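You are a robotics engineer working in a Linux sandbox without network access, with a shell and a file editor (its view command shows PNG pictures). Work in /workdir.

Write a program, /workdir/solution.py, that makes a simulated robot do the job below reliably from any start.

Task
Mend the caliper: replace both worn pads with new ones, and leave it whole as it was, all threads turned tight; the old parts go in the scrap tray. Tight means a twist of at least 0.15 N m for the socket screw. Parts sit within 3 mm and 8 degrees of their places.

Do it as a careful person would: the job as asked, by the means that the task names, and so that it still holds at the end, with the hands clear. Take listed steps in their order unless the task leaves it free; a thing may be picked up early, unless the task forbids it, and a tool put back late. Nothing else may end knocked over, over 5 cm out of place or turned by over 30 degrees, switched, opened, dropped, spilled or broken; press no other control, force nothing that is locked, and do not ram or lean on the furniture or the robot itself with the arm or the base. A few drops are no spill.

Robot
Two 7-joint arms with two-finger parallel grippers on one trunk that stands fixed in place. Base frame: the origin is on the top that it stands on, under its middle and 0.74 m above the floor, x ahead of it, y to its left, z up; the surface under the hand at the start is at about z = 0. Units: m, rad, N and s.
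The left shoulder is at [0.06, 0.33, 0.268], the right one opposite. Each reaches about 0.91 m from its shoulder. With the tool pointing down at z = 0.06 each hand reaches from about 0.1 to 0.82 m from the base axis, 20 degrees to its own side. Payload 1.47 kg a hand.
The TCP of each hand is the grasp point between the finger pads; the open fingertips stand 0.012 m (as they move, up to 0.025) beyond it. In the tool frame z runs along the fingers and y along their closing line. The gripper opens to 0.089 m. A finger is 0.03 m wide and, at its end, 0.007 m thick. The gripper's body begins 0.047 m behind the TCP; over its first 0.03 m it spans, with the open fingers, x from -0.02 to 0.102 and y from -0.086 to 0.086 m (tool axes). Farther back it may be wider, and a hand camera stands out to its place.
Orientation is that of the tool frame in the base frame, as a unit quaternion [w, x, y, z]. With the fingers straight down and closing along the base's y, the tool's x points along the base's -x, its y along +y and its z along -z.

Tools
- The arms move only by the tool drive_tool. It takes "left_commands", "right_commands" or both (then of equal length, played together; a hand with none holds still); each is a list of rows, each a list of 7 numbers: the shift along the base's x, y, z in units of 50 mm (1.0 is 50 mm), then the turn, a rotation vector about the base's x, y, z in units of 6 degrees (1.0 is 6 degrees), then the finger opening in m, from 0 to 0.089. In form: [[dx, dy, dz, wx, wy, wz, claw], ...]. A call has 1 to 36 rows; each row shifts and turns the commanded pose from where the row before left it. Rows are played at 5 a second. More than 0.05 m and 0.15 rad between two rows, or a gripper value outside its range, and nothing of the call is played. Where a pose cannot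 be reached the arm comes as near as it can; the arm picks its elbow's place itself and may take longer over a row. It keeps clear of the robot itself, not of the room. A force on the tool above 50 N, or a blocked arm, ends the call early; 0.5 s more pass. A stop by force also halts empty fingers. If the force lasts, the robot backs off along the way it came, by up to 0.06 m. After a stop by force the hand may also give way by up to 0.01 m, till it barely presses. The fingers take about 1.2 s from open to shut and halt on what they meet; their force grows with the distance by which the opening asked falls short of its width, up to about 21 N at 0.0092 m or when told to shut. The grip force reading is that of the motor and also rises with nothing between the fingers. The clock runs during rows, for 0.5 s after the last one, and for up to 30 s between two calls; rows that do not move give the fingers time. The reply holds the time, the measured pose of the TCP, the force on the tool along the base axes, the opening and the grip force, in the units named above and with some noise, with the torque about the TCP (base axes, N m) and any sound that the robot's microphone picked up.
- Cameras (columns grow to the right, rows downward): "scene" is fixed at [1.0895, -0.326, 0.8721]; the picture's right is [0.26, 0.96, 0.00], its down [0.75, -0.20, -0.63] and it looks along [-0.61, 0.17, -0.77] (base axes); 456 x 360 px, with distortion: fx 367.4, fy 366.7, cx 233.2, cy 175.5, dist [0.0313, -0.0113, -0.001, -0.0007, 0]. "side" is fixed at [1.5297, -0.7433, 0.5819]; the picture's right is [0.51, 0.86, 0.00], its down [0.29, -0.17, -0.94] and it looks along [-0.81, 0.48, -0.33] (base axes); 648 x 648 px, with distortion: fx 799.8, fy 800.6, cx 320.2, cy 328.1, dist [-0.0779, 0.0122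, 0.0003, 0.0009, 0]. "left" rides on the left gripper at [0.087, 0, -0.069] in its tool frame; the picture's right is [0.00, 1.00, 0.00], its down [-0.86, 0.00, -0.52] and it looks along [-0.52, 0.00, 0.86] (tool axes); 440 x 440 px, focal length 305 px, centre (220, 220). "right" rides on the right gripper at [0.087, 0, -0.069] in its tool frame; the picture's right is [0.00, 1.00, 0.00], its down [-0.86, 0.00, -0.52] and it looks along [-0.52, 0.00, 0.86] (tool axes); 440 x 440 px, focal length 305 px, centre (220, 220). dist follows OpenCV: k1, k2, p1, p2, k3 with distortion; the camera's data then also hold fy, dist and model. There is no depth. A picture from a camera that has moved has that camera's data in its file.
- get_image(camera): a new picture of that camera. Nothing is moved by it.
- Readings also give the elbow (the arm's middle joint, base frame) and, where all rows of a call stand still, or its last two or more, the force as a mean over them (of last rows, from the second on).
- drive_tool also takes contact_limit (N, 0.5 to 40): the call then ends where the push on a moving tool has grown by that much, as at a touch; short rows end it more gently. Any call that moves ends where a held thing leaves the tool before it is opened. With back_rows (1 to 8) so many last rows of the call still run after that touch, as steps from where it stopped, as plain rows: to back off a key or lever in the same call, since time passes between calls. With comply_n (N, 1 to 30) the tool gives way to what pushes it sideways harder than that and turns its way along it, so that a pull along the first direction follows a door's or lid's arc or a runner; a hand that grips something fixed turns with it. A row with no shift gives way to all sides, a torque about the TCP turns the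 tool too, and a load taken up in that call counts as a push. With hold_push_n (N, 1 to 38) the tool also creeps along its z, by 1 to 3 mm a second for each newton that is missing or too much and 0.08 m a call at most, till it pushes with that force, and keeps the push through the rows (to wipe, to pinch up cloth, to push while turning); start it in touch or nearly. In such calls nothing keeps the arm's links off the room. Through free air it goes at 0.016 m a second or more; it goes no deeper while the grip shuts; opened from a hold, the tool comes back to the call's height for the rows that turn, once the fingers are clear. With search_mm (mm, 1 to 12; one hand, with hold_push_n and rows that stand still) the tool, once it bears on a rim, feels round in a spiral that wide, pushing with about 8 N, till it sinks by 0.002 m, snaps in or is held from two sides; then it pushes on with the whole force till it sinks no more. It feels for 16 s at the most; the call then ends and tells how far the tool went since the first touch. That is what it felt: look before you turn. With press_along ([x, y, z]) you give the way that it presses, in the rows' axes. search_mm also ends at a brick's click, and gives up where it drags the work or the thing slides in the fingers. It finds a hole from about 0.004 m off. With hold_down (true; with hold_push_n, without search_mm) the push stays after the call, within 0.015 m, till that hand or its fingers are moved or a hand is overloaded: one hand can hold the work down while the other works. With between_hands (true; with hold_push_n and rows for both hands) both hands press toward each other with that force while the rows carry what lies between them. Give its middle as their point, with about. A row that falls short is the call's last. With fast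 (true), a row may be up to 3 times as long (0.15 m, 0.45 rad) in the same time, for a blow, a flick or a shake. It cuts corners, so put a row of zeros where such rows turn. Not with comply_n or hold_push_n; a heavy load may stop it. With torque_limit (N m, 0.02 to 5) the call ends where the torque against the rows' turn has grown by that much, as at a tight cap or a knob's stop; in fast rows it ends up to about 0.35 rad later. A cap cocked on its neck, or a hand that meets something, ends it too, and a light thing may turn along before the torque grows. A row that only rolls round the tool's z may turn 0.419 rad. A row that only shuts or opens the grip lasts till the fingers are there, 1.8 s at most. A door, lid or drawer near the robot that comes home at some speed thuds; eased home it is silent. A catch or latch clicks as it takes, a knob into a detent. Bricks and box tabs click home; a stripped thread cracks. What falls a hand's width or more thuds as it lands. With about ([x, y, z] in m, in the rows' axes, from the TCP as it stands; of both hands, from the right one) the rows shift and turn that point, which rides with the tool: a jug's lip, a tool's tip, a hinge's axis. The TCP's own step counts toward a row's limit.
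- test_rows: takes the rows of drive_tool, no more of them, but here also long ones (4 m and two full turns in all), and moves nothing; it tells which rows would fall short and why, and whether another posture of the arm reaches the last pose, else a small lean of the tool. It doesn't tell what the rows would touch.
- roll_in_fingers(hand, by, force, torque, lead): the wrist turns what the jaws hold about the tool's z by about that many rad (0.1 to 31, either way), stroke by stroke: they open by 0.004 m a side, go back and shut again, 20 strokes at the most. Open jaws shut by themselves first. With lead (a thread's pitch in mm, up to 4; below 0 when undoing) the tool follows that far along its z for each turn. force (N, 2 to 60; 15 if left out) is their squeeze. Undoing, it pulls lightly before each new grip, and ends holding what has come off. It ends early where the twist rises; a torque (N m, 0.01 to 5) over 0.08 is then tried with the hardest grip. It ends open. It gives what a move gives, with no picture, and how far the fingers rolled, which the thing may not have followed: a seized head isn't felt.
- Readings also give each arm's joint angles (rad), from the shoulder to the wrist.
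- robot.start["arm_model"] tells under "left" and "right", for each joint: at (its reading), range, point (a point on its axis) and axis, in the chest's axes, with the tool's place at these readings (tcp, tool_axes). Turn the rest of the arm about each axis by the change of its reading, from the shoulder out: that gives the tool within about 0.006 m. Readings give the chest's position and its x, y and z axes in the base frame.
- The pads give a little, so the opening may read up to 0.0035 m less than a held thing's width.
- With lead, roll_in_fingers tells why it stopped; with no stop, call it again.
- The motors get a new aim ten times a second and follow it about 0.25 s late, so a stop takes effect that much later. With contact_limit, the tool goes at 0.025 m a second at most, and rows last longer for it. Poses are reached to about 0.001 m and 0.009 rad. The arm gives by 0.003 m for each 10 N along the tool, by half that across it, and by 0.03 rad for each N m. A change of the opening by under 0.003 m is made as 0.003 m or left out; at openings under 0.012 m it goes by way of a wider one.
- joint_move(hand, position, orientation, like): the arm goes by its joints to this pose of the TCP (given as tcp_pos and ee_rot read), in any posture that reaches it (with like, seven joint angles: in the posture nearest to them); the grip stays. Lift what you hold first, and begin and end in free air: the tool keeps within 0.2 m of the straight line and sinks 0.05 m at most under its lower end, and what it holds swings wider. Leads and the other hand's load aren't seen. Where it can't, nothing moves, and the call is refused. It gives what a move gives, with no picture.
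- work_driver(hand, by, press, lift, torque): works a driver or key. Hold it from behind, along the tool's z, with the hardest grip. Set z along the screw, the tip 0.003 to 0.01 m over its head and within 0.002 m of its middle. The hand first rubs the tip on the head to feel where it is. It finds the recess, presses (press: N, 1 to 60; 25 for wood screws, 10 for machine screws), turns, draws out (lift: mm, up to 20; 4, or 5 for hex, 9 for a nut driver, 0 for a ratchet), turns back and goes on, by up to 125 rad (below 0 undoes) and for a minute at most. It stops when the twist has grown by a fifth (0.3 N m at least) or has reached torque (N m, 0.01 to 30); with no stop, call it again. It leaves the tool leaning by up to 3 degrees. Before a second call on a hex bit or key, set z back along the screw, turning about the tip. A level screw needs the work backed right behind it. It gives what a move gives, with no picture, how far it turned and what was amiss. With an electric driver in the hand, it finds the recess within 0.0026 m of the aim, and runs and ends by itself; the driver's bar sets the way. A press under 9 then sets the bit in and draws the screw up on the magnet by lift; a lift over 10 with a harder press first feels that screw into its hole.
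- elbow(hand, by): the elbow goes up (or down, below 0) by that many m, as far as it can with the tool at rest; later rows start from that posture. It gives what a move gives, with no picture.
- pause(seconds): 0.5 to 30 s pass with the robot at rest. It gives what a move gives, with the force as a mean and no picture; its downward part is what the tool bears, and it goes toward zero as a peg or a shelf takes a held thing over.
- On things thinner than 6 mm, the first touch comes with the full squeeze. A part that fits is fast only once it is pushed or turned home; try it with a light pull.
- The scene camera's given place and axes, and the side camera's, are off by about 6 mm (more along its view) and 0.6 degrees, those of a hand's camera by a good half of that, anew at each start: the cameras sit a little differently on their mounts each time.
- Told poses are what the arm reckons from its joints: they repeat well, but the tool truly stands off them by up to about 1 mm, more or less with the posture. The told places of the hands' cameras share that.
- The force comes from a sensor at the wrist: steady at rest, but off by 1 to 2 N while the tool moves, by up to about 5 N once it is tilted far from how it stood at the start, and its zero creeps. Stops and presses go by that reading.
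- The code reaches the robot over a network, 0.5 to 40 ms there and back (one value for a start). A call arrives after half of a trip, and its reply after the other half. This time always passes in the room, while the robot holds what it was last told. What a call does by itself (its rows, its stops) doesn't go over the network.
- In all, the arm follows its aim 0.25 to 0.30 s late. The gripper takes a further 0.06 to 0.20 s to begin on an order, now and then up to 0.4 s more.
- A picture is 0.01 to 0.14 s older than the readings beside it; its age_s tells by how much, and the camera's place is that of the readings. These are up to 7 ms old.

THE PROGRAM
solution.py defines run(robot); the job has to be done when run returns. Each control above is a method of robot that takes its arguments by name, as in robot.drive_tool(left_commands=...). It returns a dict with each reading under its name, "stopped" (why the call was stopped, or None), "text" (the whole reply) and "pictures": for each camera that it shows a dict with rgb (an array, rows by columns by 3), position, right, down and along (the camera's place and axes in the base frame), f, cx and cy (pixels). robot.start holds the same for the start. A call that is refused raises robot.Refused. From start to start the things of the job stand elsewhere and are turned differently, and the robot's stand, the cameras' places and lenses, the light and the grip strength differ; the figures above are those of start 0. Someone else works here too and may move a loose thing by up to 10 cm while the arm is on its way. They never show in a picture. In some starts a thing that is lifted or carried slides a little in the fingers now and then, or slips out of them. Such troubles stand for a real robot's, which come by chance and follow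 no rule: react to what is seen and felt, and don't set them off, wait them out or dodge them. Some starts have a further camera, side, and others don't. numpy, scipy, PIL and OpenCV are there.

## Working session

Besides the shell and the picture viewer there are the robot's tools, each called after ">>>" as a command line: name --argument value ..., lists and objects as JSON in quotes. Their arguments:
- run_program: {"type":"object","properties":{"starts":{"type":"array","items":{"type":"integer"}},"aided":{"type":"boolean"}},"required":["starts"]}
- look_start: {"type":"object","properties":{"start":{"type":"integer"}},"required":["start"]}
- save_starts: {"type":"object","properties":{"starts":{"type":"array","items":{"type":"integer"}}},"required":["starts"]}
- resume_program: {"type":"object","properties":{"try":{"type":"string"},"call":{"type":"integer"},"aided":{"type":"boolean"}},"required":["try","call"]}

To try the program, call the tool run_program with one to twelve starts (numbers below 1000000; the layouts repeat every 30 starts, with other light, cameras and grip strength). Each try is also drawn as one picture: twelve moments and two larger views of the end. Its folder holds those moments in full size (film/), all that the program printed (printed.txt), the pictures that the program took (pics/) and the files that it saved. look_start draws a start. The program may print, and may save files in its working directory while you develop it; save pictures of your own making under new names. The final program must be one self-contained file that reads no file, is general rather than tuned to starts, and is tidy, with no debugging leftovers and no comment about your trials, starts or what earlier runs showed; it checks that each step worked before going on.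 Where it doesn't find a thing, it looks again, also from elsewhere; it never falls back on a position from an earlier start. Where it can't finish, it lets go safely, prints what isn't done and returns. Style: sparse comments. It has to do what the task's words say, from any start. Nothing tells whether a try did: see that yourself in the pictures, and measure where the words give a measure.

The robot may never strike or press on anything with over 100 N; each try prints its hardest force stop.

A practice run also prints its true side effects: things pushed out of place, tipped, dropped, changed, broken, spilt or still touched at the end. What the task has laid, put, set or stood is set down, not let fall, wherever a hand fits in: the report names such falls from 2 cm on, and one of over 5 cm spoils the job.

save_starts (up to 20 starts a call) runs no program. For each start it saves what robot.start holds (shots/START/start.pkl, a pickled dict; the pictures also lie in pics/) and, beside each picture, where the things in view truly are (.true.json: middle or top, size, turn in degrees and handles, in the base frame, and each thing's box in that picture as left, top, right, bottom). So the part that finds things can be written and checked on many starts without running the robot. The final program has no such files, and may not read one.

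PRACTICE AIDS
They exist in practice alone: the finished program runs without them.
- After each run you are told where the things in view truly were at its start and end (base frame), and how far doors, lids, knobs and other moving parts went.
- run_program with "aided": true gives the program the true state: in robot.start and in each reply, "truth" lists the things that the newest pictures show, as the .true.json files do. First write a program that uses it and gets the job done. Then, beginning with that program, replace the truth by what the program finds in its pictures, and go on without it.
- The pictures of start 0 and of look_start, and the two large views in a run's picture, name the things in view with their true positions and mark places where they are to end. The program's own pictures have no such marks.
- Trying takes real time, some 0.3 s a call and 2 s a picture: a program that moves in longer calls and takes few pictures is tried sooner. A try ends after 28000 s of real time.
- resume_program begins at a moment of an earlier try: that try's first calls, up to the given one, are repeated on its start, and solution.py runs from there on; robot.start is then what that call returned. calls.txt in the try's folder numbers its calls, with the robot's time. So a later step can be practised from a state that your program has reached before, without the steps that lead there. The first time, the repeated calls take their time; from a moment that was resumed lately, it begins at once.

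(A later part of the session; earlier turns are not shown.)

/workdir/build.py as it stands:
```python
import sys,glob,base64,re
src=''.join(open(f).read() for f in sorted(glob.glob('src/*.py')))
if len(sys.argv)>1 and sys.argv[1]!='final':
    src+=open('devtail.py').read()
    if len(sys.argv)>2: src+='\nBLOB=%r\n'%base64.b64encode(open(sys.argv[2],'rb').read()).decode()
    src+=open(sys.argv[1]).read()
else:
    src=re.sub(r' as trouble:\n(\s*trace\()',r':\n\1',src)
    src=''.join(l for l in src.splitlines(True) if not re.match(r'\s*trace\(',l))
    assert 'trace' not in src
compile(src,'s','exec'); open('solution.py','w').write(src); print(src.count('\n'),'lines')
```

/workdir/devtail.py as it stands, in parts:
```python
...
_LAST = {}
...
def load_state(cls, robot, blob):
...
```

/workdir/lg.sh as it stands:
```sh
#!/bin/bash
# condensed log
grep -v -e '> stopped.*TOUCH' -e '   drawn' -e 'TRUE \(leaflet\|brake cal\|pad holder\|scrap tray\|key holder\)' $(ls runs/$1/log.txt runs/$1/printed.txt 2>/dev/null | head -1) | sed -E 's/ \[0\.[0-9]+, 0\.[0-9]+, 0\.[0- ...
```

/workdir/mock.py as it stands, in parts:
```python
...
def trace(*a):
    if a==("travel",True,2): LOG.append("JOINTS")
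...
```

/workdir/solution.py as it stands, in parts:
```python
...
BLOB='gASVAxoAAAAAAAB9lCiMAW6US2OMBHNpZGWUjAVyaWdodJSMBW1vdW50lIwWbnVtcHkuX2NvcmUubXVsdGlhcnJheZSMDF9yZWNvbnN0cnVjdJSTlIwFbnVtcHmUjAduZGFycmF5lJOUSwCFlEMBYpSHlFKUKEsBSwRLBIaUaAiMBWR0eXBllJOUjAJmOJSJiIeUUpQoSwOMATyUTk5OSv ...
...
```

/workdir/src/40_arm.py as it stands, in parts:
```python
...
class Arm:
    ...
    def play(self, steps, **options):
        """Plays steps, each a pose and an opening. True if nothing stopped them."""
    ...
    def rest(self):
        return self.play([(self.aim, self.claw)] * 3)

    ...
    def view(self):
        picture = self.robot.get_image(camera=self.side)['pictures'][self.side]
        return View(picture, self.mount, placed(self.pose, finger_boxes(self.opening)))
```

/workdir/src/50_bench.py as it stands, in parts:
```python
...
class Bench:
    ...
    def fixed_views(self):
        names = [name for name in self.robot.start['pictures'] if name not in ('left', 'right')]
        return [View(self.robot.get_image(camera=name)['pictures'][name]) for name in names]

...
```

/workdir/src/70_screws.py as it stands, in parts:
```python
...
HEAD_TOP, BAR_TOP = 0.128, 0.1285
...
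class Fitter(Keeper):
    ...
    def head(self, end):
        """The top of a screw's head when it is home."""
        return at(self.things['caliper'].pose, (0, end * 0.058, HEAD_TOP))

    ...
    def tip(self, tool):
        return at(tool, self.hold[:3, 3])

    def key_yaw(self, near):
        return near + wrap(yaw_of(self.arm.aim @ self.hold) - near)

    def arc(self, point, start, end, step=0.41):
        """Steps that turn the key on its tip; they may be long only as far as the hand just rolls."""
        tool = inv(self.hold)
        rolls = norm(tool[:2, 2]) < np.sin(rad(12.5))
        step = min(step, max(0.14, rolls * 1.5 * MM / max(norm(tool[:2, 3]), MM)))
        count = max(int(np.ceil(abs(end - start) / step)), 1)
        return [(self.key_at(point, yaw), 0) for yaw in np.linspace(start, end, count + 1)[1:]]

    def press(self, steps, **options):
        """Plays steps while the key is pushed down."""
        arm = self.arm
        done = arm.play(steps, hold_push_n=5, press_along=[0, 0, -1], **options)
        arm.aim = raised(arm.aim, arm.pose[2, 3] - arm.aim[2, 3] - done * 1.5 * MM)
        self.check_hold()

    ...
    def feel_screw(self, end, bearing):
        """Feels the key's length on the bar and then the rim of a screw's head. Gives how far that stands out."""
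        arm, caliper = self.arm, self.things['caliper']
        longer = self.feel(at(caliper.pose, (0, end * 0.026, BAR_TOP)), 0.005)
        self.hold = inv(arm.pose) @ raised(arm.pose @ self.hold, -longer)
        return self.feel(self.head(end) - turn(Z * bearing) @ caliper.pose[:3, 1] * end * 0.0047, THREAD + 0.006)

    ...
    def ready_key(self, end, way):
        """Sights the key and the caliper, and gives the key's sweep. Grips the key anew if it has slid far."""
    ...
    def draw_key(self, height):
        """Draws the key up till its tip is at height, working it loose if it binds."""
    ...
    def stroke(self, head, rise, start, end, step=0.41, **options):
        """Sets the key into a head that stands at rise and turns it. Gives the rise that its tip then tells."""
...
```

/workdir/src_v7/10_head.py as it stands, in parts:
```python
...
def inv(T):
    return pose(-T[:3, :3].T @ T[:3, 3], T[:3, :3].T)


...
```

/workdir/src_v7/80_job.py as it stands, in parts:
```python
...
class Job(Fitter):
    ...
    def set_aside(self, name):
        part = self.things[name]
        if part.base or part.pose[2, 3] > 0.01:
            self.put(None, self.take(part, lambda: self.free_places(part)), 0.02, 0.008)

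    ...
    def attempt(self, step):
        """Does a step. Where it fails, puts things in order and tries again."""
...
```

>>> resume_program --try "051_start173" --call 262 --aided true

```text
start 173: the program crashed; ended at 1193 s after 399 calls; force stops 0; side effects: none; picture: runs/054_start173/film.png
truly, at the start (base frame, m): new brake pad middle [0.731, -0.348, 0.04], turned 121.0 degrees; pad spring middle [0.583, -0.124, 0.099], turned 135.0 degrees; new brake pad middle [0.689, -0.373, 0.04], turned 121.0 degrees; pad spring middle [0.549, -0.158, 0.099], turned 135.0 degrees; retaining bar middle [0.566, -0.141, 0.119], turned 135.0 degrees; socket screw middle [0.607, -0.1, 0.114], turned 135.0 degrees; socket screw middle [0.525, -0.182, 0.114], turned 135.0 degrees; worn pad middle [0.582, -0.125, 0.072], turned 135.0 degrees; worn pad middle [0.55, -0.157, 0.072], turned -45.0 degrees; scrap tray top [0.297, -0.034, 0.004], turned 141.0 degrees; brake caliper middle [0.566, -0.141, 0.072], turned 135.0 degrees; leaflet middle [0.352, -0.435, 0.133], turned 131.0 degrees; scrap tray middle [0.297, -0.034, 0.015], turned 141.0 degrees
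truly, at the end (base frame, m): new brake pad middle [0.731, -0.348, 0.04], turned 121.0 degrees; pad spring middle [0.581, -0.124, 0.099], turned 135.0 degrees; new brake pad middle [0.689, -0.373, 0.04], turned 121.0 degrees; pad spring middle [0.547, -0.157, 0.099], turned 135.0 degrees; retaining bar middle [0.564, -0.142, 0.119], turned 135.0 degrees; socket screw middle [0.606, -0.101, 0.122], turned 42.0 degrees; socket screw middle [0.524, -0.182, 0.122], turned 50.0 degrees; worn pad middle [0.58, -0.125, 0.072], turned 135.0 degrees; worn pad middle [0.549, -0.157, 0.072], turned -45.0 degrees; scrap tray top [0.297, -0.034, 0.004], turned 141.0 degrees; hex key middle [0.509, -0.177, 0.178], turned -128.0 degrees; brake caliper middle [0.565, -0.141, 0.072], turned 135.0 degrees; pad holder middle [0.712, -0.36, 0.013], turned 121.0 degrees; leaflet middle [0.352, -0.435, 0.133], turned 131.0 degrees; key holder middle [0.621, -0.429, 0.018], turned 133.0 degrees; scrap tray middle [0.297, -0.034, 0.015], turned 141.0 degrees
[317 597s] TROUBLE the key has slipped out of the fingers
[489 892s] TROUBLE the key is lost
[550 999s] TROUBLE the key has slipped out of the fingers
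Traceback (most recent call last):
  File "solution.py", line 1985, in run
    trace('=====', k, name); job.attempt(step)
                             ~~~~~~~~~~~^^^^^^
  File "solution.py", line 1878, in attempt
    return step()
  File "solution.py", line 1759, in work_screw
    done = run(self.head(end) + FUMBLES[fumbles] * 1.3, rise, first, last)
  File "solution.py", line 1726, in run_out
    told = self.stroke(head, rise, first, last)
  File "solution.py", line 1701, in stroke
    self.press([(arm.aim, 0)] * 3 + self.arc(over, start, end, step), **options)
    ~~~~~~~~~~^^^^^^^^^^^^^^^^^^^^^^^^^^^^^^^^^^^^^^^^^^^^^^^^^^^^^^^^^^^^^^^^^^
  File "solution.py", line 1615, in press
    self.check_hold()
    ~~~~~~~~~~~~~~~^^
  File "solution.py", line 896, in check_hold
    self.lose(part, 'has slipped out of the fingers')
    ~~~~~~~~~^^^^^^^^^^^^^^^^^^^^^^^^^^^^^^^^^^^^^^^^
  File "solution.py", line 890, in lose
    raise Trouble(f'the {part.name} {reason}')
<run_path>.Trouble: the key has slipped out of the fingers
```

```bash
cd /workdir && ./lg.sh 054_start173 190 | grep -v -e 'TRUE \(new\|worn\|pad spring\|retain\)' -e settle -e travel -e 'locate' -e BINDS | awk -F'[][ ]' '$2<=440' | head -100;  ./lg.sh 054_start173 120 | grep -e 'held thing' -e TROUBLE
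```

```text
[266 507s] TRUE socket screw [0.606, -0.1, 0.122] 48.0
[266 507s] TRUE socket screw [0.524, -0.182, 0.122] 50.0
[266 507s] TRUE hex key [0.516, -0.174, 0.178] 50.0
[271 513s] spot key [(0.0, 0.0), (0.37, 0.26), (0.23, 0.19), (0.73, 0.44), (1.21, 0.67), (0.11, 0.05)]
[278 524s] spot key [(0.0, 0.0), (0.51, 0.2), (0.62, 0.33), (0.52, 0.19), (1.3, 0.75), (0.65, 0.35), (0.55, 0.33), (0.24, 0.14)]
[278 524s] hunt key 1.2996 0.7528 None [ 0.5179 -0.1752 0.1796] [[-0.64, -0.77, 0.02], [0.74, -0.61, 0.29], [-0.21, 0.2, 0.96]]
[278 524s] take key 0.018 [-0.02 -0. -1. ] [ 0.6454 -0.4533 0.0059]
[285 546s] gripped 0.0184 [ 0.4 0.7 -0. -7.4 2. 3.2] [-0.47 0.55 -0.01]
[289 551s] TRUE hex key [0.527, -0.185, 0.233] 50.0
[289 551s] gauge key 0.7901 [ 1.2 -0.4 -1.6 -6.5 -8.3 1.6] 0.018
[289 551s] SLID
[292 556s] TRUE hex key [0.645, -0.453, 0.103] 44.0
[292 556s] gauge key 0.8652 [ -0. -1. -0.4 -12.8 1.2 -3.1] 0.018
[292 556s] SLID
[294 562s] lowered key -0.0006 T [0.1 0.5 0.4] [-0.4 -0.4 -0.6 -2.3 3.3 1. ]
[295 562s] TRUE hex key [0.646, -0.456, 0.054] 44.0
[297 565s] ===== 1 undo screw 2
[297 565s] take key 0.018 [ 0. 0. -1.] [ 0.6459 -0.4559 0.0053]
[299 566s] inspect key 0.784 [-0.5 -0.3 0.5 -2.9 5.6 5.3]
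[301 568s] inspect key 0.9208 [ 0.2 0.1 -0.1 2.3 -2.7 -0.8]
[303 572s] gripped 0.0176 [-0.4 0.3 -0.5 1.1 -2.1 -0.3] [0.17 0.05 0.32]
[309 583s] TRUE hex key [0.629, -0.135, 0.198] -133.0
[309 583s] gauge key 0.7895 [-0.4 -0.1 0.1 -1.4 0. 0.9] 0.0176
[311 588s] felt -0.0002 [-0.72 -0.21 2.88] -0.6
[313 592s] felt 0.0077 [-0.78 -0.24 3.43] -0.6
[316 594s] poised [-0.4755 -0.1238 0.1944] [ 0.6 0.5 -0.7] [-0.12 0.13 0.02]
[317 597s] <drive_tool> stopped in row 9 (right hand): the held thing left the tool; the comma
[317 597s] TROUBLE the key has slipped out of the fingers
[321 603s] TRUE socket screw [0.606, -0.1, 0.122] 47.0
[321 603s] TRUE socket screw [0.524, -0.182, 0.122] 48.0
[321 603s] TRUE hex key [0.514, -0.161, 0.174] -134.0
[325 607s] spot key [(0.0, 0.0), (0.39, 0.3), (0.68, 0.36), (0.4, 0.3), (0.58, 0.24), (0.58, 0.35), (1.21, 0.7), (0.75, 0.41), (0.46, 0.15), (0.46, 0.15)]
[332 620s] spot key [(0.0, 0.0), (0.54, 0.3), (0.39, 0.14), (0.63, 0.35), (0.98, 0.47), (0.65, 0.35), (0.15, 0.1), (0.15, 0.1)]
[332 620s] hunt key 0.9805 0.4667 None [ 0.5207 -0.1573 0.1748] [[-0.71, -0.7, -0.01], [0.58, -0.6, 0.55], [-0.39, 0.39, 0.83]]
[338 630s] spot key [(0.0, 0.0), (0.25, 0.18), (0.4, 0.42), (0.33, 0.19), (0.28, 0.34), (0.45, 0.44), (0.05, 0.0), (0.05, 0.0)]
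[344 641s] spot key [(0.0, 0.0), (0.2, 0.14), (0.37, 0.4), (0.31, 0.35), (0.18, 0.26), (0.36, 0.38), (0.18, 0.1), (0.18, 0.1)]
[351 654s] spot key [(0.0, 0.0), (0.25, 0.18), (0.47, 0.35), (0.5, 0.5), (0.05, 0.0), (0.05, 0.0)]
[357 663s] spot key [(0.0, 0.0), (0.48, 0.43), (0.24, 0.17), (0.12, 0.07), (0.12, 0.07)]
[364 674s] spot key [(0.0, 0.0), (0.54, 0.4), (0.11, 0.08), (0.05, 0.0), (0.05, 0.0)]
[370 686s] spot key [(0.0, 0.0), (0.32, 0.24), (0.37, 0.24), (0.35, 0.38), (0.36, 0.39), (0.05, 0.0), (0.05, 0.0)]
[377 697s] spot key [(0.0, 0.0), (0.51, 0.42), (0.13, 0.06), (0.13, 0.06)]
[383 707s] spot key [(0.0, 0.0), (0.29, 0.19), (0.23, 0.17), (0.43, 0.39), (0.05, 0.0), (0.05, 0.0)]
[383 707s] take key 0.018 [ 0.01 0. -1. ] [ 0.6465 -0.4556 0.0061]
[392 728s] gripped 0.0187 [ 0.2 4.1 -0.1 -15.7 -0.6 -0.8] [-1.15 1.33 0.01]
[395 731s] TRUE hex key [0.516, -0.162, 0.228] -135.0
[395 731s] gauge wide 0 0.4578 0.5663 [ 2.7 3.7 1.1 -6.9 2.5 -15.2]
[395 731s] gauge wide -8 0.5663 0.6111 [ -7.4 -9.6 1.5 -132.1 95. -103.8]
[395 731s] gauge key 0.6111 [ 12.1 0.6 1.4 1.7 -193. 2.1] 0.018
[395 731s] SLID
[398 737s] TRUE hex key [0.645, -0.454, 0.104] -137.0
[398 737s] gauge wide -4 0.64 0.8875 [ -3.6 -2.4 0.8 -45.7 63.7 0.9]
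[398 737s] gauge key 0.8875 [ 4.3 -0.6 0.8 -10. -77.8 0.7] 0.018
[398 737s] SLID
[400 744s] lowered key -0.0002 T [0.2 0.3 0.5] [ 0.3 -0.3 -0.2 0.4 1.8 -3.9]
[401 744s] TRUE hex key [0.646, -0.456, 0.054] -137.0
[403 747s] take key 0.018 [ 0. 0. -1.] [ 0.6467 -0.4561 0.0058]
[405 749s] TRUE hex key [0.646, -0.453, 0.054] -137.0
[405 749s] inspect key 0.7739 [ 1.5 0.6 0.5 -12.4 3.9 -3.2]
[407 750s] inspect key 0.7672 [-0.5 -0.5 0.1 -5.4 4.7 0.1]
[410 754s] gripped 0.0176 [ 0. 0.2 0.1 0.6 -2.8 1.2] [ 0.42 0.06 -0.16]
[416 766s] TRUE hex key [0.629, -0.134, 0.198] 48.0
[416 766s] gauge key 0.7632 [ 1.3 0.2 0.1 2.5 -12. 0.4] 0.0176
[416 766s] SLID
[418 771s] felt 0.0 [-0.61 -0.16 2.98] -0.6
[420 775s] felt 0.0082 [-0.61 -0.28 3.57] -0.5
[422 777s] poised [-0.0287 0.001 -1.807 ] [ 0.2 0.1 -0.6] [-0.05 0.03 0.02]
[423 779s] <drive_tool> stopped in row 9 (right hand): the held thing left the tool; the comma
[423 779s] TROUBLE the key has slipped out of the fingers
[427 785s] TRUE socket screw [0.524, -0.182, 0.122] 51.0
[427 785s] TRUE hex key [0.514, -0.172, 0.178] 51.0
[431 790s] spot key [(0.0, 0.0), (0.5, 0.39), (0.4, 0.33), (0.21, 0.17), (0.72, 0.42), (1.27, 0.77), (0.36, 0.41), (0.8, 0.44), (0.86, 0.26), (0.86, 0.26)]
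[438 803s] spot key [(0.0, 0.0), (0.53, 0.23), (0.53, 0.32), (0.42, 0.22), (0.79, 0.4), (0.36, 0.25), (0.34, 0.23), (0.34, 0.23)]
[438 803s] hunt key 0.79 0.4009 None [ 0.5235 -0.1723 0.1551] [[-0.62, -0.78, 0.0], [0.62, -0.49, 0.61], [-0.48, 0.38, 0.79]]
[317 597s] <drive_tool> stopped in row 9 (right hand): the held thing left the tool; the comma
[317 597s] TROUBLE the key has slipped out of the fingers
[423 779s] <drive_tool> stopped in row 9 (right hand): the held thing left the tool; the comma
[423 779s] TROUBLE the key has slipped out of the fingers
[489 892s] TROUBLE the key is lost
[550 999s] <drive_tool> stopped in row 9 (right hand): the held thing left the tool; the comma
[550 999s] TROUBLE the key has slipped out of the fingers
[603 1093s] <drive_tool> stopped in row 10 (right hand): the held thing left the tool; the comm
[603 1093s] TROUBLE the key has slipped out of the fingers
[661 1193s] <drive_tool> stopped in row 10 (right hand): the held thing left the tool; the comm
[661 1193s] TROUBLE the key has slipped out of the fingers
```

```bash
cd /workdir && cat > e11.py <<'E'
def run(robot):
    job, tag = load_state(Job, robot, BLOB); arm = job.arm; _LAST['n'] = 258
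    arm.aim = arm.pose; job.hold = inv(job.grasp.tool)
    job.draw_key(HEAD_TOP + 0.023)
    first, last = job.ready_key(1, 1); rise = job.feel_screw(1, 0); head = job.head(1)
    job.stroke(head, rise, first, first + 0.1, 0.05, torque_limit=0.15)
    yaw = first + 0.1
    def step(d, press=True):
        nonlocal yaw
        steps = job.arc(np.r_[head[:2], job.tip(arm.aim)[2]], yaw, yaw + d, 0.05); yaw += d
        job.press(steps + steps[-1:] * 2) if press else arm.play(steps + steps[-1:] * 2)
        trace('step', np.degrees(yaw), (job.tip(arm.pose) - head) * 1000 + [0, 0, 4.3], arm.force, arm.moment, arm.opening)
    for k in range(30):
        step(0.1)
        if k % 4 == 0: arm.view()
        if abs(arm.moment[2]) > 0.9 or arm.opening > 0.025: break
    arm.view(); job.fixed_views()
    for k in range(30):
        step(-0.1)
        if k % 4 == 0: arm.view()
        if arm.moment[2] > 0.3 or yaw < first - 0.2: break
    arm.view()
E
python3 build.py e11.py runs/051_start173/state_099.pkl; for r in 046_start167 046_start163; do echo $r; N=$(grep -n -m1 'held thing left' runs/$r/log.txt | cut -d: -f1); sed -n "$((N-30)),$((N+8))p" runs/$r/log.txt | grep -e stroke -e poised -e felt -e 'TRUE \(sock\|hex\)' -e held| cut -c1-140; done
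```

```text
2001 lines
046_start167
[137 252s]      TRUE hex key [0.559, 0.149, 0.197] 20.0 [0.07, 0.018, 0.095]
[139 257s] felt -0.0003 [-0.14 -0.24  2.87]
[141 261s] felt 0.0026 [-0.47 -0.12  2.15]
[144 263s]   poised [ 0.0035 -0.0038 -0.6945] [ 0.3  0.  -0.1] [0.   0.04 0.  ]
[145 267s] stroke [ 0.5891 -0.5136  2.9335] [-0.4  0.4  4.5] [ 0.13  0.01 -0.02] [0.426 2.564] None
[147 272s]   poised [ 0.1846 -0.6375 -0.7952] [-0.2 -0.5 -0.4] [ 0.07 -0.04 -0.01]
[148 276s] stroke [0.4003 0.141  3.6327] [-1.   0.8  4.6] [ 0.08  0.15 -0.02] [0.38  2.573] None
[150 280s]   poised [-0.1154 -0.5375 -0.8991] [ 0.  -0.6 -0.1] [ 0.09 -0.01 -0.01]
[151 285s] stroke [0.6424 0.1783 4.6324] [-0.1  0.9  4.1] [ 0.13 -0.15 -0.02] [0.349 2.581] None
[153 289s]   poised [-0.1408 -0.4067 -0.1983] [ 0.5 -0.5 -0.5] [ 0.07  0.07 -0.01]
[154 294s] stroke [0.0873 0.1641 5.4327] [-1.8  0.3  4.4] [ 0.17  0.15 -0.02] [0.339 2.578] None
[156 298s]   poised [ 0.3975 -0.2574 -0.3997] [-0.2 -0.4  0. ] [ 0.05 -0.04 -0.01]
[157 302s] stroke [0.1826 0.1137 6.7325] [-0.7 -0.8  3.7] [ 0.13  0.06 -0.03] [0.323 2.583] None
[159 307s]   poised [ 0.0592 -0.5067 -0.3983] [ 0.2  0.  -0.5] [ 0.    0.03 -0.02]
[160 311s] stroke [ 0.5151 -0.1279  7.4322] [0.  0.8 3.8] [ 0.12 -0.06 -0.01] [0.316 2.588] None
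[162 315s]   poised [-0.13   -0.0246 -0.2661] [-0.2  0.3 -0.1] [ 0.14  0.03 -0.01]
[163 318s]   <drive_tool> stopped in row 10 (left hand): the held thing left the tool; the comma
[166 321s]      TRUE socket screw [0.536, 0.172, 0.122] 67.0 [0.013, 0.013, 0.028]
[166 321s]      TRUE socket screw [0.454, 0.254, 0.122] 27.0 [0.013, 0.013, 0.028]
046_start163
[100 202s] stroke [0.3539 0.5024 2.9548] [ 0.  -1.4  5.7] [-0.03  0.01  0.  ] [0.576 2.112] None
[102 207s]   poised [-0.1998 -0.0583 -0.0007] [ 0.3 -1.7  0.4] [-0.03  0.02  0.  ]
[103 211s] stroke [-0.4569  0.4881  7.2548] [-1.  -2.3  5.3] [-0.23  0.13 -0.01] [0.522 2.164] None
[108 221s]      TRUE socket screw [0.242, 0.465, 0.119] 119.0 [0.013, 0.013, 0.028]
[108 221s]      TRUE hex key [0.218, 0.488, 0.195] -113.0 [0.07, 0.018, 0.095]
[110 226s] felt -0.0008 [-0.6  -0.88  2.78]
[112 230s] felt 0.0051 [-0.7  -0.76  2.73]
[115 233s]   poised [-0.528   0.1739 -0.0151] [-0.1  0.  -0.9] [ 0.   -0.02  0.  ]
[116 237s] stroke [ 0.7173 -0.1401  4.3176] [-0.3 -0.7  3.5] [-0.04  0.06 -0.02] [0.77  1.782] None
[118 242s]   poised [-0.4892 -0.454  -0.0135] [ 0.  -0.2 -0.6] [ 0.04 -0.01  0.  ]
[119 246s] stroke [-0.0705 -0.0637  5.5193] [ 0.3 -1.2  5.9] [-0.07  0.   -0.01] [0.712 1.923] None
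[121 250s]   poised [-0.2234 -0.0456 -0.0151] [ 0.1 -0.8 -0.9] [ 0.11  0.01 -0.01]
[122 255s] stroke [0.2301 0.1299 6.3193] [-0.6 -0.9  4.6] [0.   0.09 0.  ] [0.649 2.028] None
[124 259s]   poised [-0.1794 -0.4181 -0.2973] [-0.1 -0.3 -0.4] [ 0.04 -0.03  0.  ]
[125 263s] stroke [0.1159 0.3301 6.5197] [-1.  -1.3  5.7] [-0.08  0.   -0.01] [0.593 2.11 ] None
[127 268s]   poised [-0.3133 -0.0734 -0.297 ] [-0.2 -0.2 -0.3] [ 0.04 -0.02  0.  ]
[128 272s] stroke [0.7034 0.3573 8.418 ] [ 0.  -1.1  3.6] [-0.02 -0.06  0.  ] [0.541 2.166] None
[130 277s]   poised [0.4515 0.3403 0.4173] [ 1.4 -0.9  0.4] [ 0.08 -0.16  0.  ]
[131 280s]   <drive_tool> heard: thud | stopped in row 12 (left hand): the held thing left the tool; the commanded pose is now the measured 
[134 283s]      TRUE socket screw [0.241, 0.465, 0.122] 50.0 [0.013, 0.013, 0.028]
[134 283s]      TRUE socket screw [0.324, 0.383, 0.122] 41.0 [0.013, 0.013, 0.028]
```

>>> resume_program --try "051_start173" --call 258 --aided true

```text
start 173: the program ran to its end; ended at 534 s after 33 calls; force stops 0; side effects: cal key is still touched; picture: runs/055_start173/film.png
truly, at the start (base frame, m): new brake pad middle [0.731, -0.348, 0.04], turned 121.0 degrees; pad spring middle [0.583, -0.124, 0.099], turned 135.0 degrees; new brake pad middle [0.689, -0.373, 0.04], turned 121.0 degrees; pad spring middle [0.549, -0.158, 0.099], turned 135.0 degrees; retaining bar middle [0.566, -0.141, 0.119], turned 135.0 degrees; socket screw middle [0.607, -0.1, 0.114], turned 135.0 degrees; socket screw middle [0.525, -0.182, 0.114], turned 135.0 degrees; worn pad middle [0.582, -0.125, 0.072], turned 135.0 degrees; worn pad middle [0.55, -0.157, 0.072], turned -45.0 degrees; scrap tray top [0.297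, -0.034, 0.004], turned 141.0 degrees; brake caliper middle [0.566, -0.141, 0.072], turned 135.0 degrees; leaflet middle [0.352, -0.435, 0.133], turned 131.0 degrees; scrap tray middle [0.297, -0.034, 0.015], turned 141.0 degrees
truly, at the end (base frame, m): new brake pad middle [0.731, -0.348, 0.04], turned 121.0 degrees; pad spring middle [0.583, -0.124, 0.099], turned 135.0 degrees; new brake pad middle [0.689, -0.373, 0.04], turned 121.0 degrees; pad spring middle [0.549, -0.158, 0.099], turned 135.0 degrees; retaining bar middle [0.566, -0.141, 0.119], turned 135.0 degrees; socket screw middle [0.607, -0.1, 0.122], turned 50.0 degrees; socket screw middle [0.525, -0.183, 0.122], turned 22.0 degrees; worn pad middle [0.582, -0.125, 0.072], turned 135.0 degrees; worn pad middle [0.55, -0.157, 0.072], turned -45.0 degrees; scrap tray top [0.297, -0.034, 0.004], turned 141.0 degrees; hex key middle [0.525, -0.183, 0.178], turned 30.0 degrees; brake caliper middle [0.566, -0.141, 0.072], turned 135.0 degrees; pad holder middle [0.712, -0.36, 0.013], turned 121.0 degrees; leaflet middle [0.352, -0.435, 0.133], turned 131.0 degrees; key holder middle [0.622, -0.43, 0.018], turned 133.0 degrees; scrap tray middle [0.297, -0.034, 0.015], turned 141.0 degrees
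```

```bash
cd /workdir && ./lg.sh 055_start173 190 | grep -v -e 'TRUE \(new\|worn\|pad spring\|retain\)' -e settle -e travel -e 'locate' -e BINDS -e '\[0.60[67], -0.1'
```

```text
[264 504s] TRUE socket screw [0.525, -0.182, 0.122] 49.0
[264 504s] TRUE hex key [0.63, -0.135, 0.199] 47.0
[264 504s] gauge key 0.76 [-1. -0.1 0.6 -1. 4.9 -0.2] 0.0176
[264 504s] SLID
[266 509s] felt -0.0007 [-0.78 -0.34 3.01] -0.3
[268 513s] felt 0.008 [-0.85 -0.2 3.52] -0.5
[271 515s] poised [-0.1896 0.1508 -0.1093] [ 0.3 0.1 -0.9] [-0.02 0.07 0. ]
[272 517s] stroke [0.361 0.05 7.3562] [-1.5 -0.3 3.3] [-0.07 0.16 0.01] [-0.024 2.522] None
[273 518s] step 58.9592 [ 0.3389 -0.0862 7.3544] [-1.51 -0.71 4.25] [-0.08 0.22 0. ] 0.0176
[274 518s] TRUE socket screw [0.525, -0.182, 0.122] 51.0
[274 518s] TRUE hex key [0.525, -0.182, 0.179] 59.0
[275 520s] step 64.6887 [0.3616 0.0991 7.1556] [-2.68 0.33 4.94] [-0.12 0.05 -0.6 ] 0.018
[276 521s] step 70.4183 [0.9363 0.2203 6.4528] [-2.14 0.26 4.27] [ 0.04 -0.03 -0.83] 0.0202
[277 523s] step 76.1479 [ 0.3318 -0.1001 4.6545] [-1.03 0.52 3.25] [-0.15 0.1 -0.91] 0.0227
[278 523s] TRUE socket screw [0.525, -0.183, 0.122] 51.0
[278 523s] TRUE hex key [0.525, -0.183, 0.179] 65.0
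[281 524s] step 70.4183 [0.6473 0.0756 2.7557] [-0.92 0.55 3.3 ] [-0.06 0.14 -0.83] 0.0202
[283 526s] step 64.6887 [ 1.0093 -0.0585 1.9559] [-0.2 1.25 4.23] [-0.06 -0.03 -0.37] 0.018
[284 528s] step 58.9592 [0.845 0.1118 1.3544] [-0.38 -0.23 4.23] [-0.05 0.18 0. ] 0.0176
[285 529s] step 53.2296 [1.0152 0.0265 1.3534] [-0.73 -0.05 4.93] [-0.07 0.15 0.01] 0.0176
[286 530s] step 47.5 [ 0.9402 -0.0384 1.3533] [ 0.78 -0.26 4.08] [-0.14 0.06 0.02] 0.0176
[287 530s] TRUE socket screw [0.525, -0.183, 0.122] 38.0
[287 530s] TRUE hex key [0.525, -0.183, 0.179] 47.0
[288 532s] step 41.7704 [0.9742 0.0025 1.3531] [ 0.27 -0.4 4.53] [-0.1 0.02 0.02] 0.0176
[289 533s] step 36.0408 [ 0.9133 -0.0498 1.353 ] [ 1.01 -0.6 3.54] [-0.08 -0.01 0.02] 0.0176
[290 534s] step 30.3113 [ 0.9714 -0.1169 1.3531] [ 1.67 -1.12 4.18] [-0.11 -0.07 0.03] 0.0176
[291 534s] TRUE socket screw [0.525, -0.183, 0.122] 22.0
[291 534s] TRUE hex key [0.525, -0.183, 0.178] 30.0
```

```bash
cd /workdir && cat > e11.py <<'E'
def run(robot):
    job, tag = load_state(Job, robot, BLOB); arm = job.arm; _LAST['n'] = 258
    arm.aim = arm.pose; job.hold = inv(job.grasp.tool)
    job.draw_key(HEAD_TOP + 0.023)
    first, last = job.ready_key(1, 1); rise = job.feel_screw(1, 0); head = job.head(1)
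    def ease(way):
        for _ in range(12):
            if -way * arm.moment[2] > 0.08:
                yaw = job.key_yaw(0); arm.play(job.arc(job.tip(arm.aim), yaw, yaw - way * 0.04) * 2); trace('eased', arm.moment, arm.opening)
    job.stroke(head, rise, first, last, 0.14, torque_limit=0.15); trace(arm.opening); arm.rest(); trace(arm.moment); ease(1); arm.view()
    if MODE == 'b':
        for amount in (1.0, 3.0):
            job.stroke(head, rise, first + amount, first, 0.14, torque_limit=0.15); arm.view()
            job.stroke(head, rise, first, last, 0.14, torque_limit=0.15); trace(arm.opening, np.degrees(job.key_yaw(first + 3) - first)); arm.rest(); ease(1); arm.view()
        job.stroke(head, rise, first, last, 0.14, torque_limit=0.15); trace(arm.opening, np.degrees(job.key_yaw(first + 3) - first)); arm.rest(); ease(1); arm.view()
    job.draw_key(HEAD_TOP + 0.025); job.attempt(job.return_key)
    try: job.set_aside('bar')
    except Trouble as e: trace('TROUBLE', e)
E
(echo "MODE='a'"; cat e11.py) > e_tmp.py; python3 build.py e_tmp.py runs/051_start173/state_099.pkl
```

```text
1998 lines
```

>>> resume_program --try "051_start173" --call 258 --aided true

```text
start 173: the program crashed; ended at 518 s after 14 calls; force stops 0; side effects: cal key is still touched; picture: runs/056_start173/film.png
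truly, at the start (base frame, m): new brake pad middle [0.731, -0.348, 0.04], turned 121.0 degrees; pad spring middle [0.583, -0.124, 0.099], turned 135.0 degrees; new brake pad middle [0.689, -0.373, 0.04], turned 121.0 degrees; pad spring middle [0.549, -0.158, 0.099], turned 135.0 degrees; retaining bar middle [0.566, -0.141, 0.119], turned 135.0 degrees; socket screw middle [0.607, -0.1, 0.114], turned 135.0 degrees; socket screw middle [0.525, -0.182, 0.114], turned 135.0 degrees; worn pad middle [0.582, -0.125, 0.072], turned 135.0 degrees; worn pad middle [0.55, -0.157, 0.072], turned -45.0 degrees; scrap tray top [0.297, -0.034, 0.004], turned 141.0 degrees; brake caliper middle [0.566, -0.141, 0.072], turned 135.0 degrees; leaflet middle [0.352, -0.435, 0.133], turned 131.0 degrees; scrap tray middle [0.297, -0.034, 0.015], turned 141.0 degrees
truly, at the end (base frame, m): new brake pad middle [0.731, -0.348, 0.04], turned 121.0 degrees; pad spring middle [0.583, -0.124, 0.099], turned 135.0 degrees; new brake pad middle [0.689, -0.373, 0.04], turned 121.0 degrees; pad spring middle [0.549, -0.158, 0.099], turned 135.0 degrees; retaining bar middle [0.566, -0.141, 0.119], turned 135.0 degrees; socket screw middle [0.607, -0.1, 0.122], turned 50.0 degrees; socket screw middle [0.525, -0.183, 0.122], turned 51.0 degrees; worn pad middle [0.582, -0.125, 0.072], turned 135.0 degrees; worn pad middle [0.55, -0.157, 0.072], turned -45.0 degrees; scrap tray top [0.297, -0.034, 0.004], turned 141.0 degrees; hex key middle [0.525, -0.183, 0.179], turned 63.0 degrees; brake caliper middle [0.566, -0.141, 0.072], turned 135.0 degrees; leaflet middle [0.352, -0.435, 0.133], turned 131.0 degrees; pad holder middle [0.712, -0.36, 0.013], turned 121.0 degrees; key holder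 middle [0.622, -0.43, 0.018], turned 133.0 degrees; scrap tray middle [0.297, -0.034, 0.015], turned 141.0 degrees
Traceback (most recent call last):
  File "solution.py", line 1990, in run
    job.stroke(head, rise, first, last, 0.14, torque_limit=0.15); trace(arm.opening); arm.rest(); trace(arm.moment); ease(1); arm.view()
                                                                                                  ~~~~~^^^^^^^^^^^^
  File "solution.py", line 1924, in trace
    if a[0] in ('TROUBLE', 'FORCED DROP') and _LAST.get('said') != str(out):
       ^^^^^^^^^^^^^^^^^^^^^^^^^^^^^^^^^^
ValueError: The truth value of an array with more than one element is ambiguous. Use a.any() or a.all()
```

```bash
cd /workdir && ./lg.sh 056_start173 190 | grep -v -e 'TRUE \(new\|worn\|pad spring\)' -e settle -e travel -e 'locate' -e BINDS -e '\[0.60[67], -0.1'; (echo "MODE='b'"; cat e11.py) > e_tmp.py; python3 build.py e_tmp.py runs/051_start173/state_099.pkl
```

```text
[264 504s] TRUE retaining bar [0.566, -0.141, 0.119] 135.0
[264 504s] TRUE socket screw [0.525, -0.182, 0.122] 49.0
[264 504s] TRUE hex key [0.629, -0.134, 0.199] 48.0
[264 504s] gauge key 0.7763 [-0.7 0.2 0.9 0.1 3. -0.2] 0.0176
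[264 504s] SLID
[266 509s] felt -0.0005 [-0.71 -0.34 2.99] -0.5
[268 513s] felt 0.0079 [-0.68 -0.15 3.47] -0.4
[270 514s] poised [-0.6037 0.2354 -1.3045] [ 0.3 0.2 -0.5] [-0.04 0.07 0.01]
[271 516s] <drive_tool> stopped in row 7 (right hand): the torque grew by the amount asked; th
[271 516s] stroke [ 0.1904 -0.1341 7.1579] [-0.2 0.2 0.2] [-0.08 0.06 -0.22] [-0.024 2.344] stopped in row 7 (right hand): the torque grew by the amount asked; th
[271 516s] 0.018
[272 518s] [-0.07 0.02 -0.2 ]
1998 lines
```

>>> resume_program --try "051_start173" --call 258 --aided true

```text
start 173: the program crashed; ended at 518 s after 14 calls; force stops 0; side effects: cal key is still touched; picture: runs/057_start173/film.png
truly, at the start (base frame, m): new brake pad middle [0.731, -0.348, 0.04], turned 121.0 degrees; pad spring middle [0.583, -0.124, 0.099], turned 135.0 degrees; new brake pad middle [0.689, -0.373, 0.04], turned 121.0 degrees; pad spring middle [0.549, -0.158, 0.099], turned 135.0 degrees; retaining bar middle [0.566, -0.141, 0.119], turned 135.0 degrees; socket screw middle [0.607, -0.1, 0.114], turned 135.0 degrees; socket screw middle [0.525, -0.182, 0.114], turned 135.0 degrees; worn pad middle [0.582, -0.125, 0.072], turned 135.0 degrees; worn pad middle [0.55, -0.157, 0.072], turned -45.0 degrees; scrap tray top [0.297, -0.034, 0.004], turned 141.0 degrees; brake caliper middle [0.566, -0.141, 0.072], turned 135.0 degrees; leaflet middle [0.352, -0.435, 0.133], turned 131.0 degrees; scrap tray middle [0.297, -0.034, 0.015], turned 141.0 degrees
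truly, at the end (base frame, m): new brake pad middle [0.731, -0.348, 0.04], turned 121.0 degrees; pad spring middle [0.583, -0.124, 0.099], turned 135.0 degrees; new brake pad middle [0.689, -0.373, 0.04], turned 121.0 degrees; pad spring middle [0.549, -0.158, 0.099], turned 135.0 degrees; retaining bar middle [0.566, -0.141, 0.119], turned 135.0 degrees; socket screw middle [0.607, -0.1, 0.122], turned 50.0 degrees; socket screw middle [0.525, -0.183, 0.122], turned 51.0 degrees; worn pad middle [0.582, -0.125, 0.072], turned 135.0 degrees; worn pad middle [0.55, -0.157, 0.072], turned -45.0 degrees; scrap tray top [0.297, -0.034, 0.004], turned 141.0 degrees; hex key middle [0.525, -0.183, 0.179], turned 63.0 degrees; brake caliper middle [0.566, -0.141, 0.072], turned 135.0 degrees; leaflet middle [0.352, -0.435, 0.133], turned 131.0 degrees; pad holder middle [0.712, -0.36, 0.013], turned 121.0 degrees; key holder middle [0.622, -0.43, 0.018], turned 133.0 degrees; scrap tray middle [0.297, -0.034, 0.015], turned 141.0 degrees
Traceback (most recent call last):
  File "solution.py", line 1990, in run
    job.stroke(head, rise, first, last, 0.14, torque_limit=0.15); trace(arm.opening); arm.rest(); trace(arm.moment); ease(1); arm.view()
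                                                                                                  ~~~~~^^^^^^^^^^^^
  File "solution.py", line 1924, in trace
    if a[0] in ('TROUBLE', 'FORCED DROP') and _LAST.get('said') != str(out):
       ^^^^^^^^^^^^^^^^^^^^^^^^^^^^^^^^^^
ValueError: The truth value of an array with more than one element is ambiguous. Use a.any() or a.all()
```

```bash
cd /workdir && ./lg.sh 057_start173 190 | grep -v -e 'TRUE \(new\|worn\|pad spring\)' -e settle -e travel -e 'locate' -e BINDS -e '\[0.60[67], -0.1'
```

```text
[264 504s] TRUE retaining bar [0.566, -0.141, 0.119] 135.0
[264 504s] TRUE socket screw [0.525, -0.182, 0.122] 49.0
[264 504s] TRUE hex key [0.629, -0.134, 0.199] 47.0
[264 504s] gauge key 0.7763 [-0.7 0.2 1.1 -1.3 3.1 -2.2] 0.0176
[264 504s] SLID
[266 509s] felt -0.0003 [-0.89 -0.44 3.28] -0.4
[268 513s] felt 0.0079 [-0.66 -0.16 3.1 ] -0.2
[270 514s] poised [-0.2811 0.0809 -1.6075] [ 0.2 0.3 -0.5] [-0.05 0.05 0.01]
[271 516s] <drive_tool> stopped in row 7 (right hand): the torque grew by the amount asked; th
[271 516s] stroke [-0.3706 -0.3451 7.1556] [-0.3 -0.4 0. ] [-0.01 0.03 -0.23] [-0.024 2.346] stopped in row 7 (right hand): the torque grew by the amount asked; th
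[271 516s] 0.018
[272 518s] [-0.06 -0.01 -0.23]
```

```bash
cd /workdir && sed -i "s/    if a\[0\] in ('TROUBLE'/    if str(a[0]) in ('TROUBLE'/" devtail.py && (echo "MODE='a'"; cat e11.py) > e_tmp.py; python3 build.py e_tmp.py runs/051_start173/state_099.pkl
```

```text
1998 lines
```

>>> resume_program --try "051_start173" --call 258 --aided true

```text
start 173: the program ran to its end; ended at 566 s after 46 calls; force stops 0; side effects: none; picture: runs/058_start173/film.png
truly, at the start (base frame, m): new brake pad middle [0.731, -0.348, 0.04], turned 121.0 degrees; pad spring middle [0.583, -0.124, 0.099], turned 135.0 degrees; new brake pad middle [0.689, -0.373, 0.04], turned 121.0 degrees; pad spring middle [0.549, -0.158, 0.099], turned 135.0 degrees; retaining bar middle [0.566, -0.141, 0.119], turned 135.0 degrees; socket screw middle [0.607, -0.1, 0.114], turned 135.0 degrees; socket screw middle [0.525, -0.182, 0.114], turned 135.0 degrees; worn pad middle [0.582, -0.125, 0.072], turned 135.0 degrees; worn pad middle [0.55, -0.157, 0.072], turned -45.0 degrees; scrap tray top [0.297, -0.034, 0.004], turned 141.0 degrees; brake caliper middle [0.566, -0.141, 0.072], turned 135.0 degrees; leaflet middle [0.352, -0.435, 0.133], turned 131.0 degrees; scrap tray middle [0.297, -0.034, 0.015], turned 141.0 degrees
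truly, at the end (base frame, m): new brake pad middle [0.731, -0.348, 0.04], turned 121.0 degrees; pad spring middle [0.583, -0.124, 0.099], turned 135.0 degrees; new brake pad middle [0.689, -0.373, 0.04], turned 121.0 degrees; pad spring middle [0.549, -0.158, 0.099], turned 135.0 degrees; retaining bar middle [0.466, -0.26, 0.01], turned 45.0 degrees; socket screw middle [0.507, -0.302, 0.014], turned -41.0 degrees; socket screw middle [0.424, -0.219, 0.014], turned -45.0 degrees; worn pad middle [0.582, -0.125, 0.072], turned 135.0 degrees; worn pad middle [0.55, -0.157, 0.072], turned -45.0 degrees; scrap tray top [0.297, -0.034, 0.004], turned 141.0 degrees; brake caliper middle [0.566, -0.141, 0.072], turned 135.0 degrees; leaflet middle [0.352, -0.435, 0.133], turned 131.0 degrees; key holder middle [0.622, -0.43, 0.018], turned 133.0 degrees; hex key middle [0.646, -0.458, 0.054], turned -136.0 degrees; pad holder middle [0.712, -0.36, 0.013], turned 121.0 degrees; scrap tray middle [0.297, -0.034, 0.015], turned 141.0 degrees
```

```bash
cd /workdir && ./lg.sh 058_start173 150 | grep -v -e 'TRUE \(new\|worn\|pad spring\|hex\)' -e settle -e travel -e 'locate' -e BINDS -e '\[0.60[67], -0.1' -e gauge -e SLID -e drive_tool; (echo "MODE='b'"; cat e11.py) > e_tmp.py; python3 build.py e_tmp.py runs/051_start173/state_099.pkl
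```

```text
[264 504s] TRUE retaining bar [0.566, -0.141, 0.119] 135.0
[264 504s] TRUE socket screw [0.525, -0.182, 0.122] 49.0
[266 509s] felt -0.0005 [-0.71 -0.34 2.99] -0.5
[268 513s] felt 0.0079 [-0.68 -0.15 3.47] -0.4
[270 514s] poised [-0.6037 0.2354 -1.3045] [ 0.3 0.2 -0.5] [-0.04 0.07 0.01]
[271 516s] stroke [ 0.0874 -0.1301 7.1579] [-0.1 0.1 0.2] [-0.09 0.01 -0.18] [-0.024 2.353] stopped in row 7 (right hand): the torque grew by the amou
[271 516s] 0.018
[272 518s] [-0.06 0.03 -0.15]
[273 518s] eased [-0.05 0.07 0.01] 0.018
[274 518s] TRUE socket screw [0.525, -0.183, 0.122] 51.0
[283 537s] lowered key 0.0003 T [0.2 0.1 0.8] [ 0.4 -0.7 0.3 -0.5 1.1 5.5]
[286 540s] take bar 0.024 [ 0. 0. -1.] [ 0.466 -0.2613 0. ]
[289 542s] inspect bar 0.9481 [ 0.2 0.2 0.3 4.6 -8.2 -0.6]
[292 547s] gripped 0.0241 [-0. -0.1 0.1 1.2 2.2 2.7] [0.23 0.02 0.16]
[297 555s] TRUE retaining bar [0.466, -0.261, 0.04] 45.0
[297 555s] TRUE socket screw [0.507, -0.303, 0.044] -41.0
[297 555s] TRUE socket screw [0.425, -0.22, 0.028] -45.0
[299 556s] TRUE retaining bar [0.467, -0.26, 0.041] 45.0
[299 556s] TRUE socket screw [0.507, -0.302, 0.036] -41.0
[299 556s] TRUE socket screw [0.425, -0.219, 0.037] -45.0
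[302 563s] lowered bar 0.0006 T [ 0.2 0.1 -2.8] [-0.3 0.7 0.6 0.5 -1.1 -1.4]
1998 lines
```

>>> resume_program --try "051_start173" --call 258 --aided true

```text
start 173: the program crashed; ended at 542 s after 30 calls; force stops 0; side effects: cal key is still touched; pad set leaflet is still touched; picture: runs/059_start173/film.png
truly, at the start (base frame, m): new brake pad middle [0.731, -0.348, 0.04], turned 121.0 degrees; pad spring middle [0.583, -0.124, 0.099], turned 135.0 degrees; new brake pad middle [0.689, -0.373, 0.04], turned 121.0 degrees; pad spring middle [0.549, -0.158, 0.099], turned 135.0 degrees; retaining bar middle [0.566, -0.141, 0.119], turned 135.0 degrees; socket screw middle [0.607, -0.1, 0.114], turned 135.0 degrees; socket screw middle [0.525, -0.182, 0.114], turned 135.0 degrees; worn pad middle [0.582, -0.125, 0.072], turned 135.0 degrees; worn pad middle [0.55, -0.157, 0.072], turned -45.0 degrees; scrap tray top [0.297, -0.034, 0.004], turned 141.0 degrees; brake caliper middle [0.566, -0.141, 0.072], turned 135.0 degrees; leaflet middle [0.352, -0.435, 0.133], turned 131.0 degrees; scrap tray middle [0.297, -0.034, 0.015], turned 141.0 degrees
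truly, at the end (base frame, m): new brake pad middle [0.731, -0.348, 0.04], turned 121.0 degrees; pad spring middle [0.583, -0.124, 0.099], turned 135.0 degrees; new brake pad middle [0.689, -0.373, 0.04], turned 121.0 degrees; pad spring middle [0.549, -0.158, 0.099], turned 135.0 degrees; retaining bar middle [0.566, -0.141, 0.119], turned 135.0 degrees; socket screw middle [0.607, -0.1, 0.122], turned 50.0 degrees; socket screw middle [0.525, -0.182, 0.122], turned -72.0 degrees; worn pad middle [0.582, -0.125, 0.072], turned 135.0 degrees; worn pad middle [0.55, -0.157, 0.072], turned -45.0 degrees; scrap tray top [0.297, -0.034, 0.004], turned 141.0 degrees; hex key middle [0.524, -0.179, 0.193], turned 59.0 degrees; brake caliper middle [0.566, -0.141, 0.072], turned 135.0 degrees; leaflet middle [0.401, -0.445, 0.133], turned 128.0 degrees; pad holder middle [0.712, -0.36, 0.013], turned 121.0 degrees; key holder middle [0.622, -0.43, 0.018], turned 133.0 degrees; scrap tray middle [0.297, -0.034, 0.015], turned 141.0 degrees
Traceback (most recent call last):
  File "solution.py", line 1993, in run
    job.stroke(head, rise, first + amount, first, 0.14, torque_limit=0.15); arm.view()
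    ~~~~~~~~~~^^^^^^^^^^^^^^^^^^^^^^^^^^^^^^^^^^^^^^^^^^^^^^^^^^^^^^^^^^^^
  File "solution.py", line 1698, in stroke
    self.check_move()
    ~~~~~~~~~~~~~~~^^
  File "solution.py", line 901, in check_move
    raise Trouble(f'the arm was stopped: {self.arm.stopped}')
<run_path>.Trouble: the arm was stopped: stopped in row 4 (right hand): the arm was blocked (forearm on something outside); the commanded pose is now the measured one
```

```bash
cd /workdir && ./lg.sh 059_start173 150 | grep -v -e 'TRUE \(new\|worn\|pad spring\|hex\)' -e settle -e travel -e 'locate' -e BINDS -e '\[0.60[67], -0.1' -e gauge -e SLID -e drive_tool -e poised
```

```text
[264 504s] TRUE retaining bar [0.566, -0.141, 0.119] 135.0
[264 504s] TRUE socket screw [0.525, -0.182, 0.122] 49.0
[266 509s] felt -0.0003 [-0.72 -0.34 3.1 ] -0.5
[268 513s] felt 0.0079 [-0.9 -0.17 3.55] -0.4
[271 516s] stroke [ 0.0277 -0.0584 7.1538] [ 0.5 0.6 -0.4] [-0.03 -0.05 -0.21] [-0.024 2.351] stopped in row 7 (right hand): the torque grew by the am
[271 516s] 0.018
[272 518s] [-0.06 0. -0.21]
[273 518s] eased [-0.02 0.07 0.01] 0.018
[274 518s] TRUE socket screw [0.525, -0.183, 0.122] 51.0
[277 524s] stroke [ 0.5725 -0.1762 6.9568] [-0.7 -1.1 4.6] [-0.08 0.1 0.03] [-0.028 2.616] None
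[278 524s] TRUE socket screw [0.525, -0.183, 0.122] -2.0
[283 536s] stroke [ 0.6154 -0.2828 7.0528] [ 0.3 -1.1 4.9] [-0.14 0.11 0.02] [ 0.159 -2.606] None
[283 536s] 0.0176 300.0
[285 537s] TRUE socket screw [0.525, -0.182, 0.122] -82.0
```

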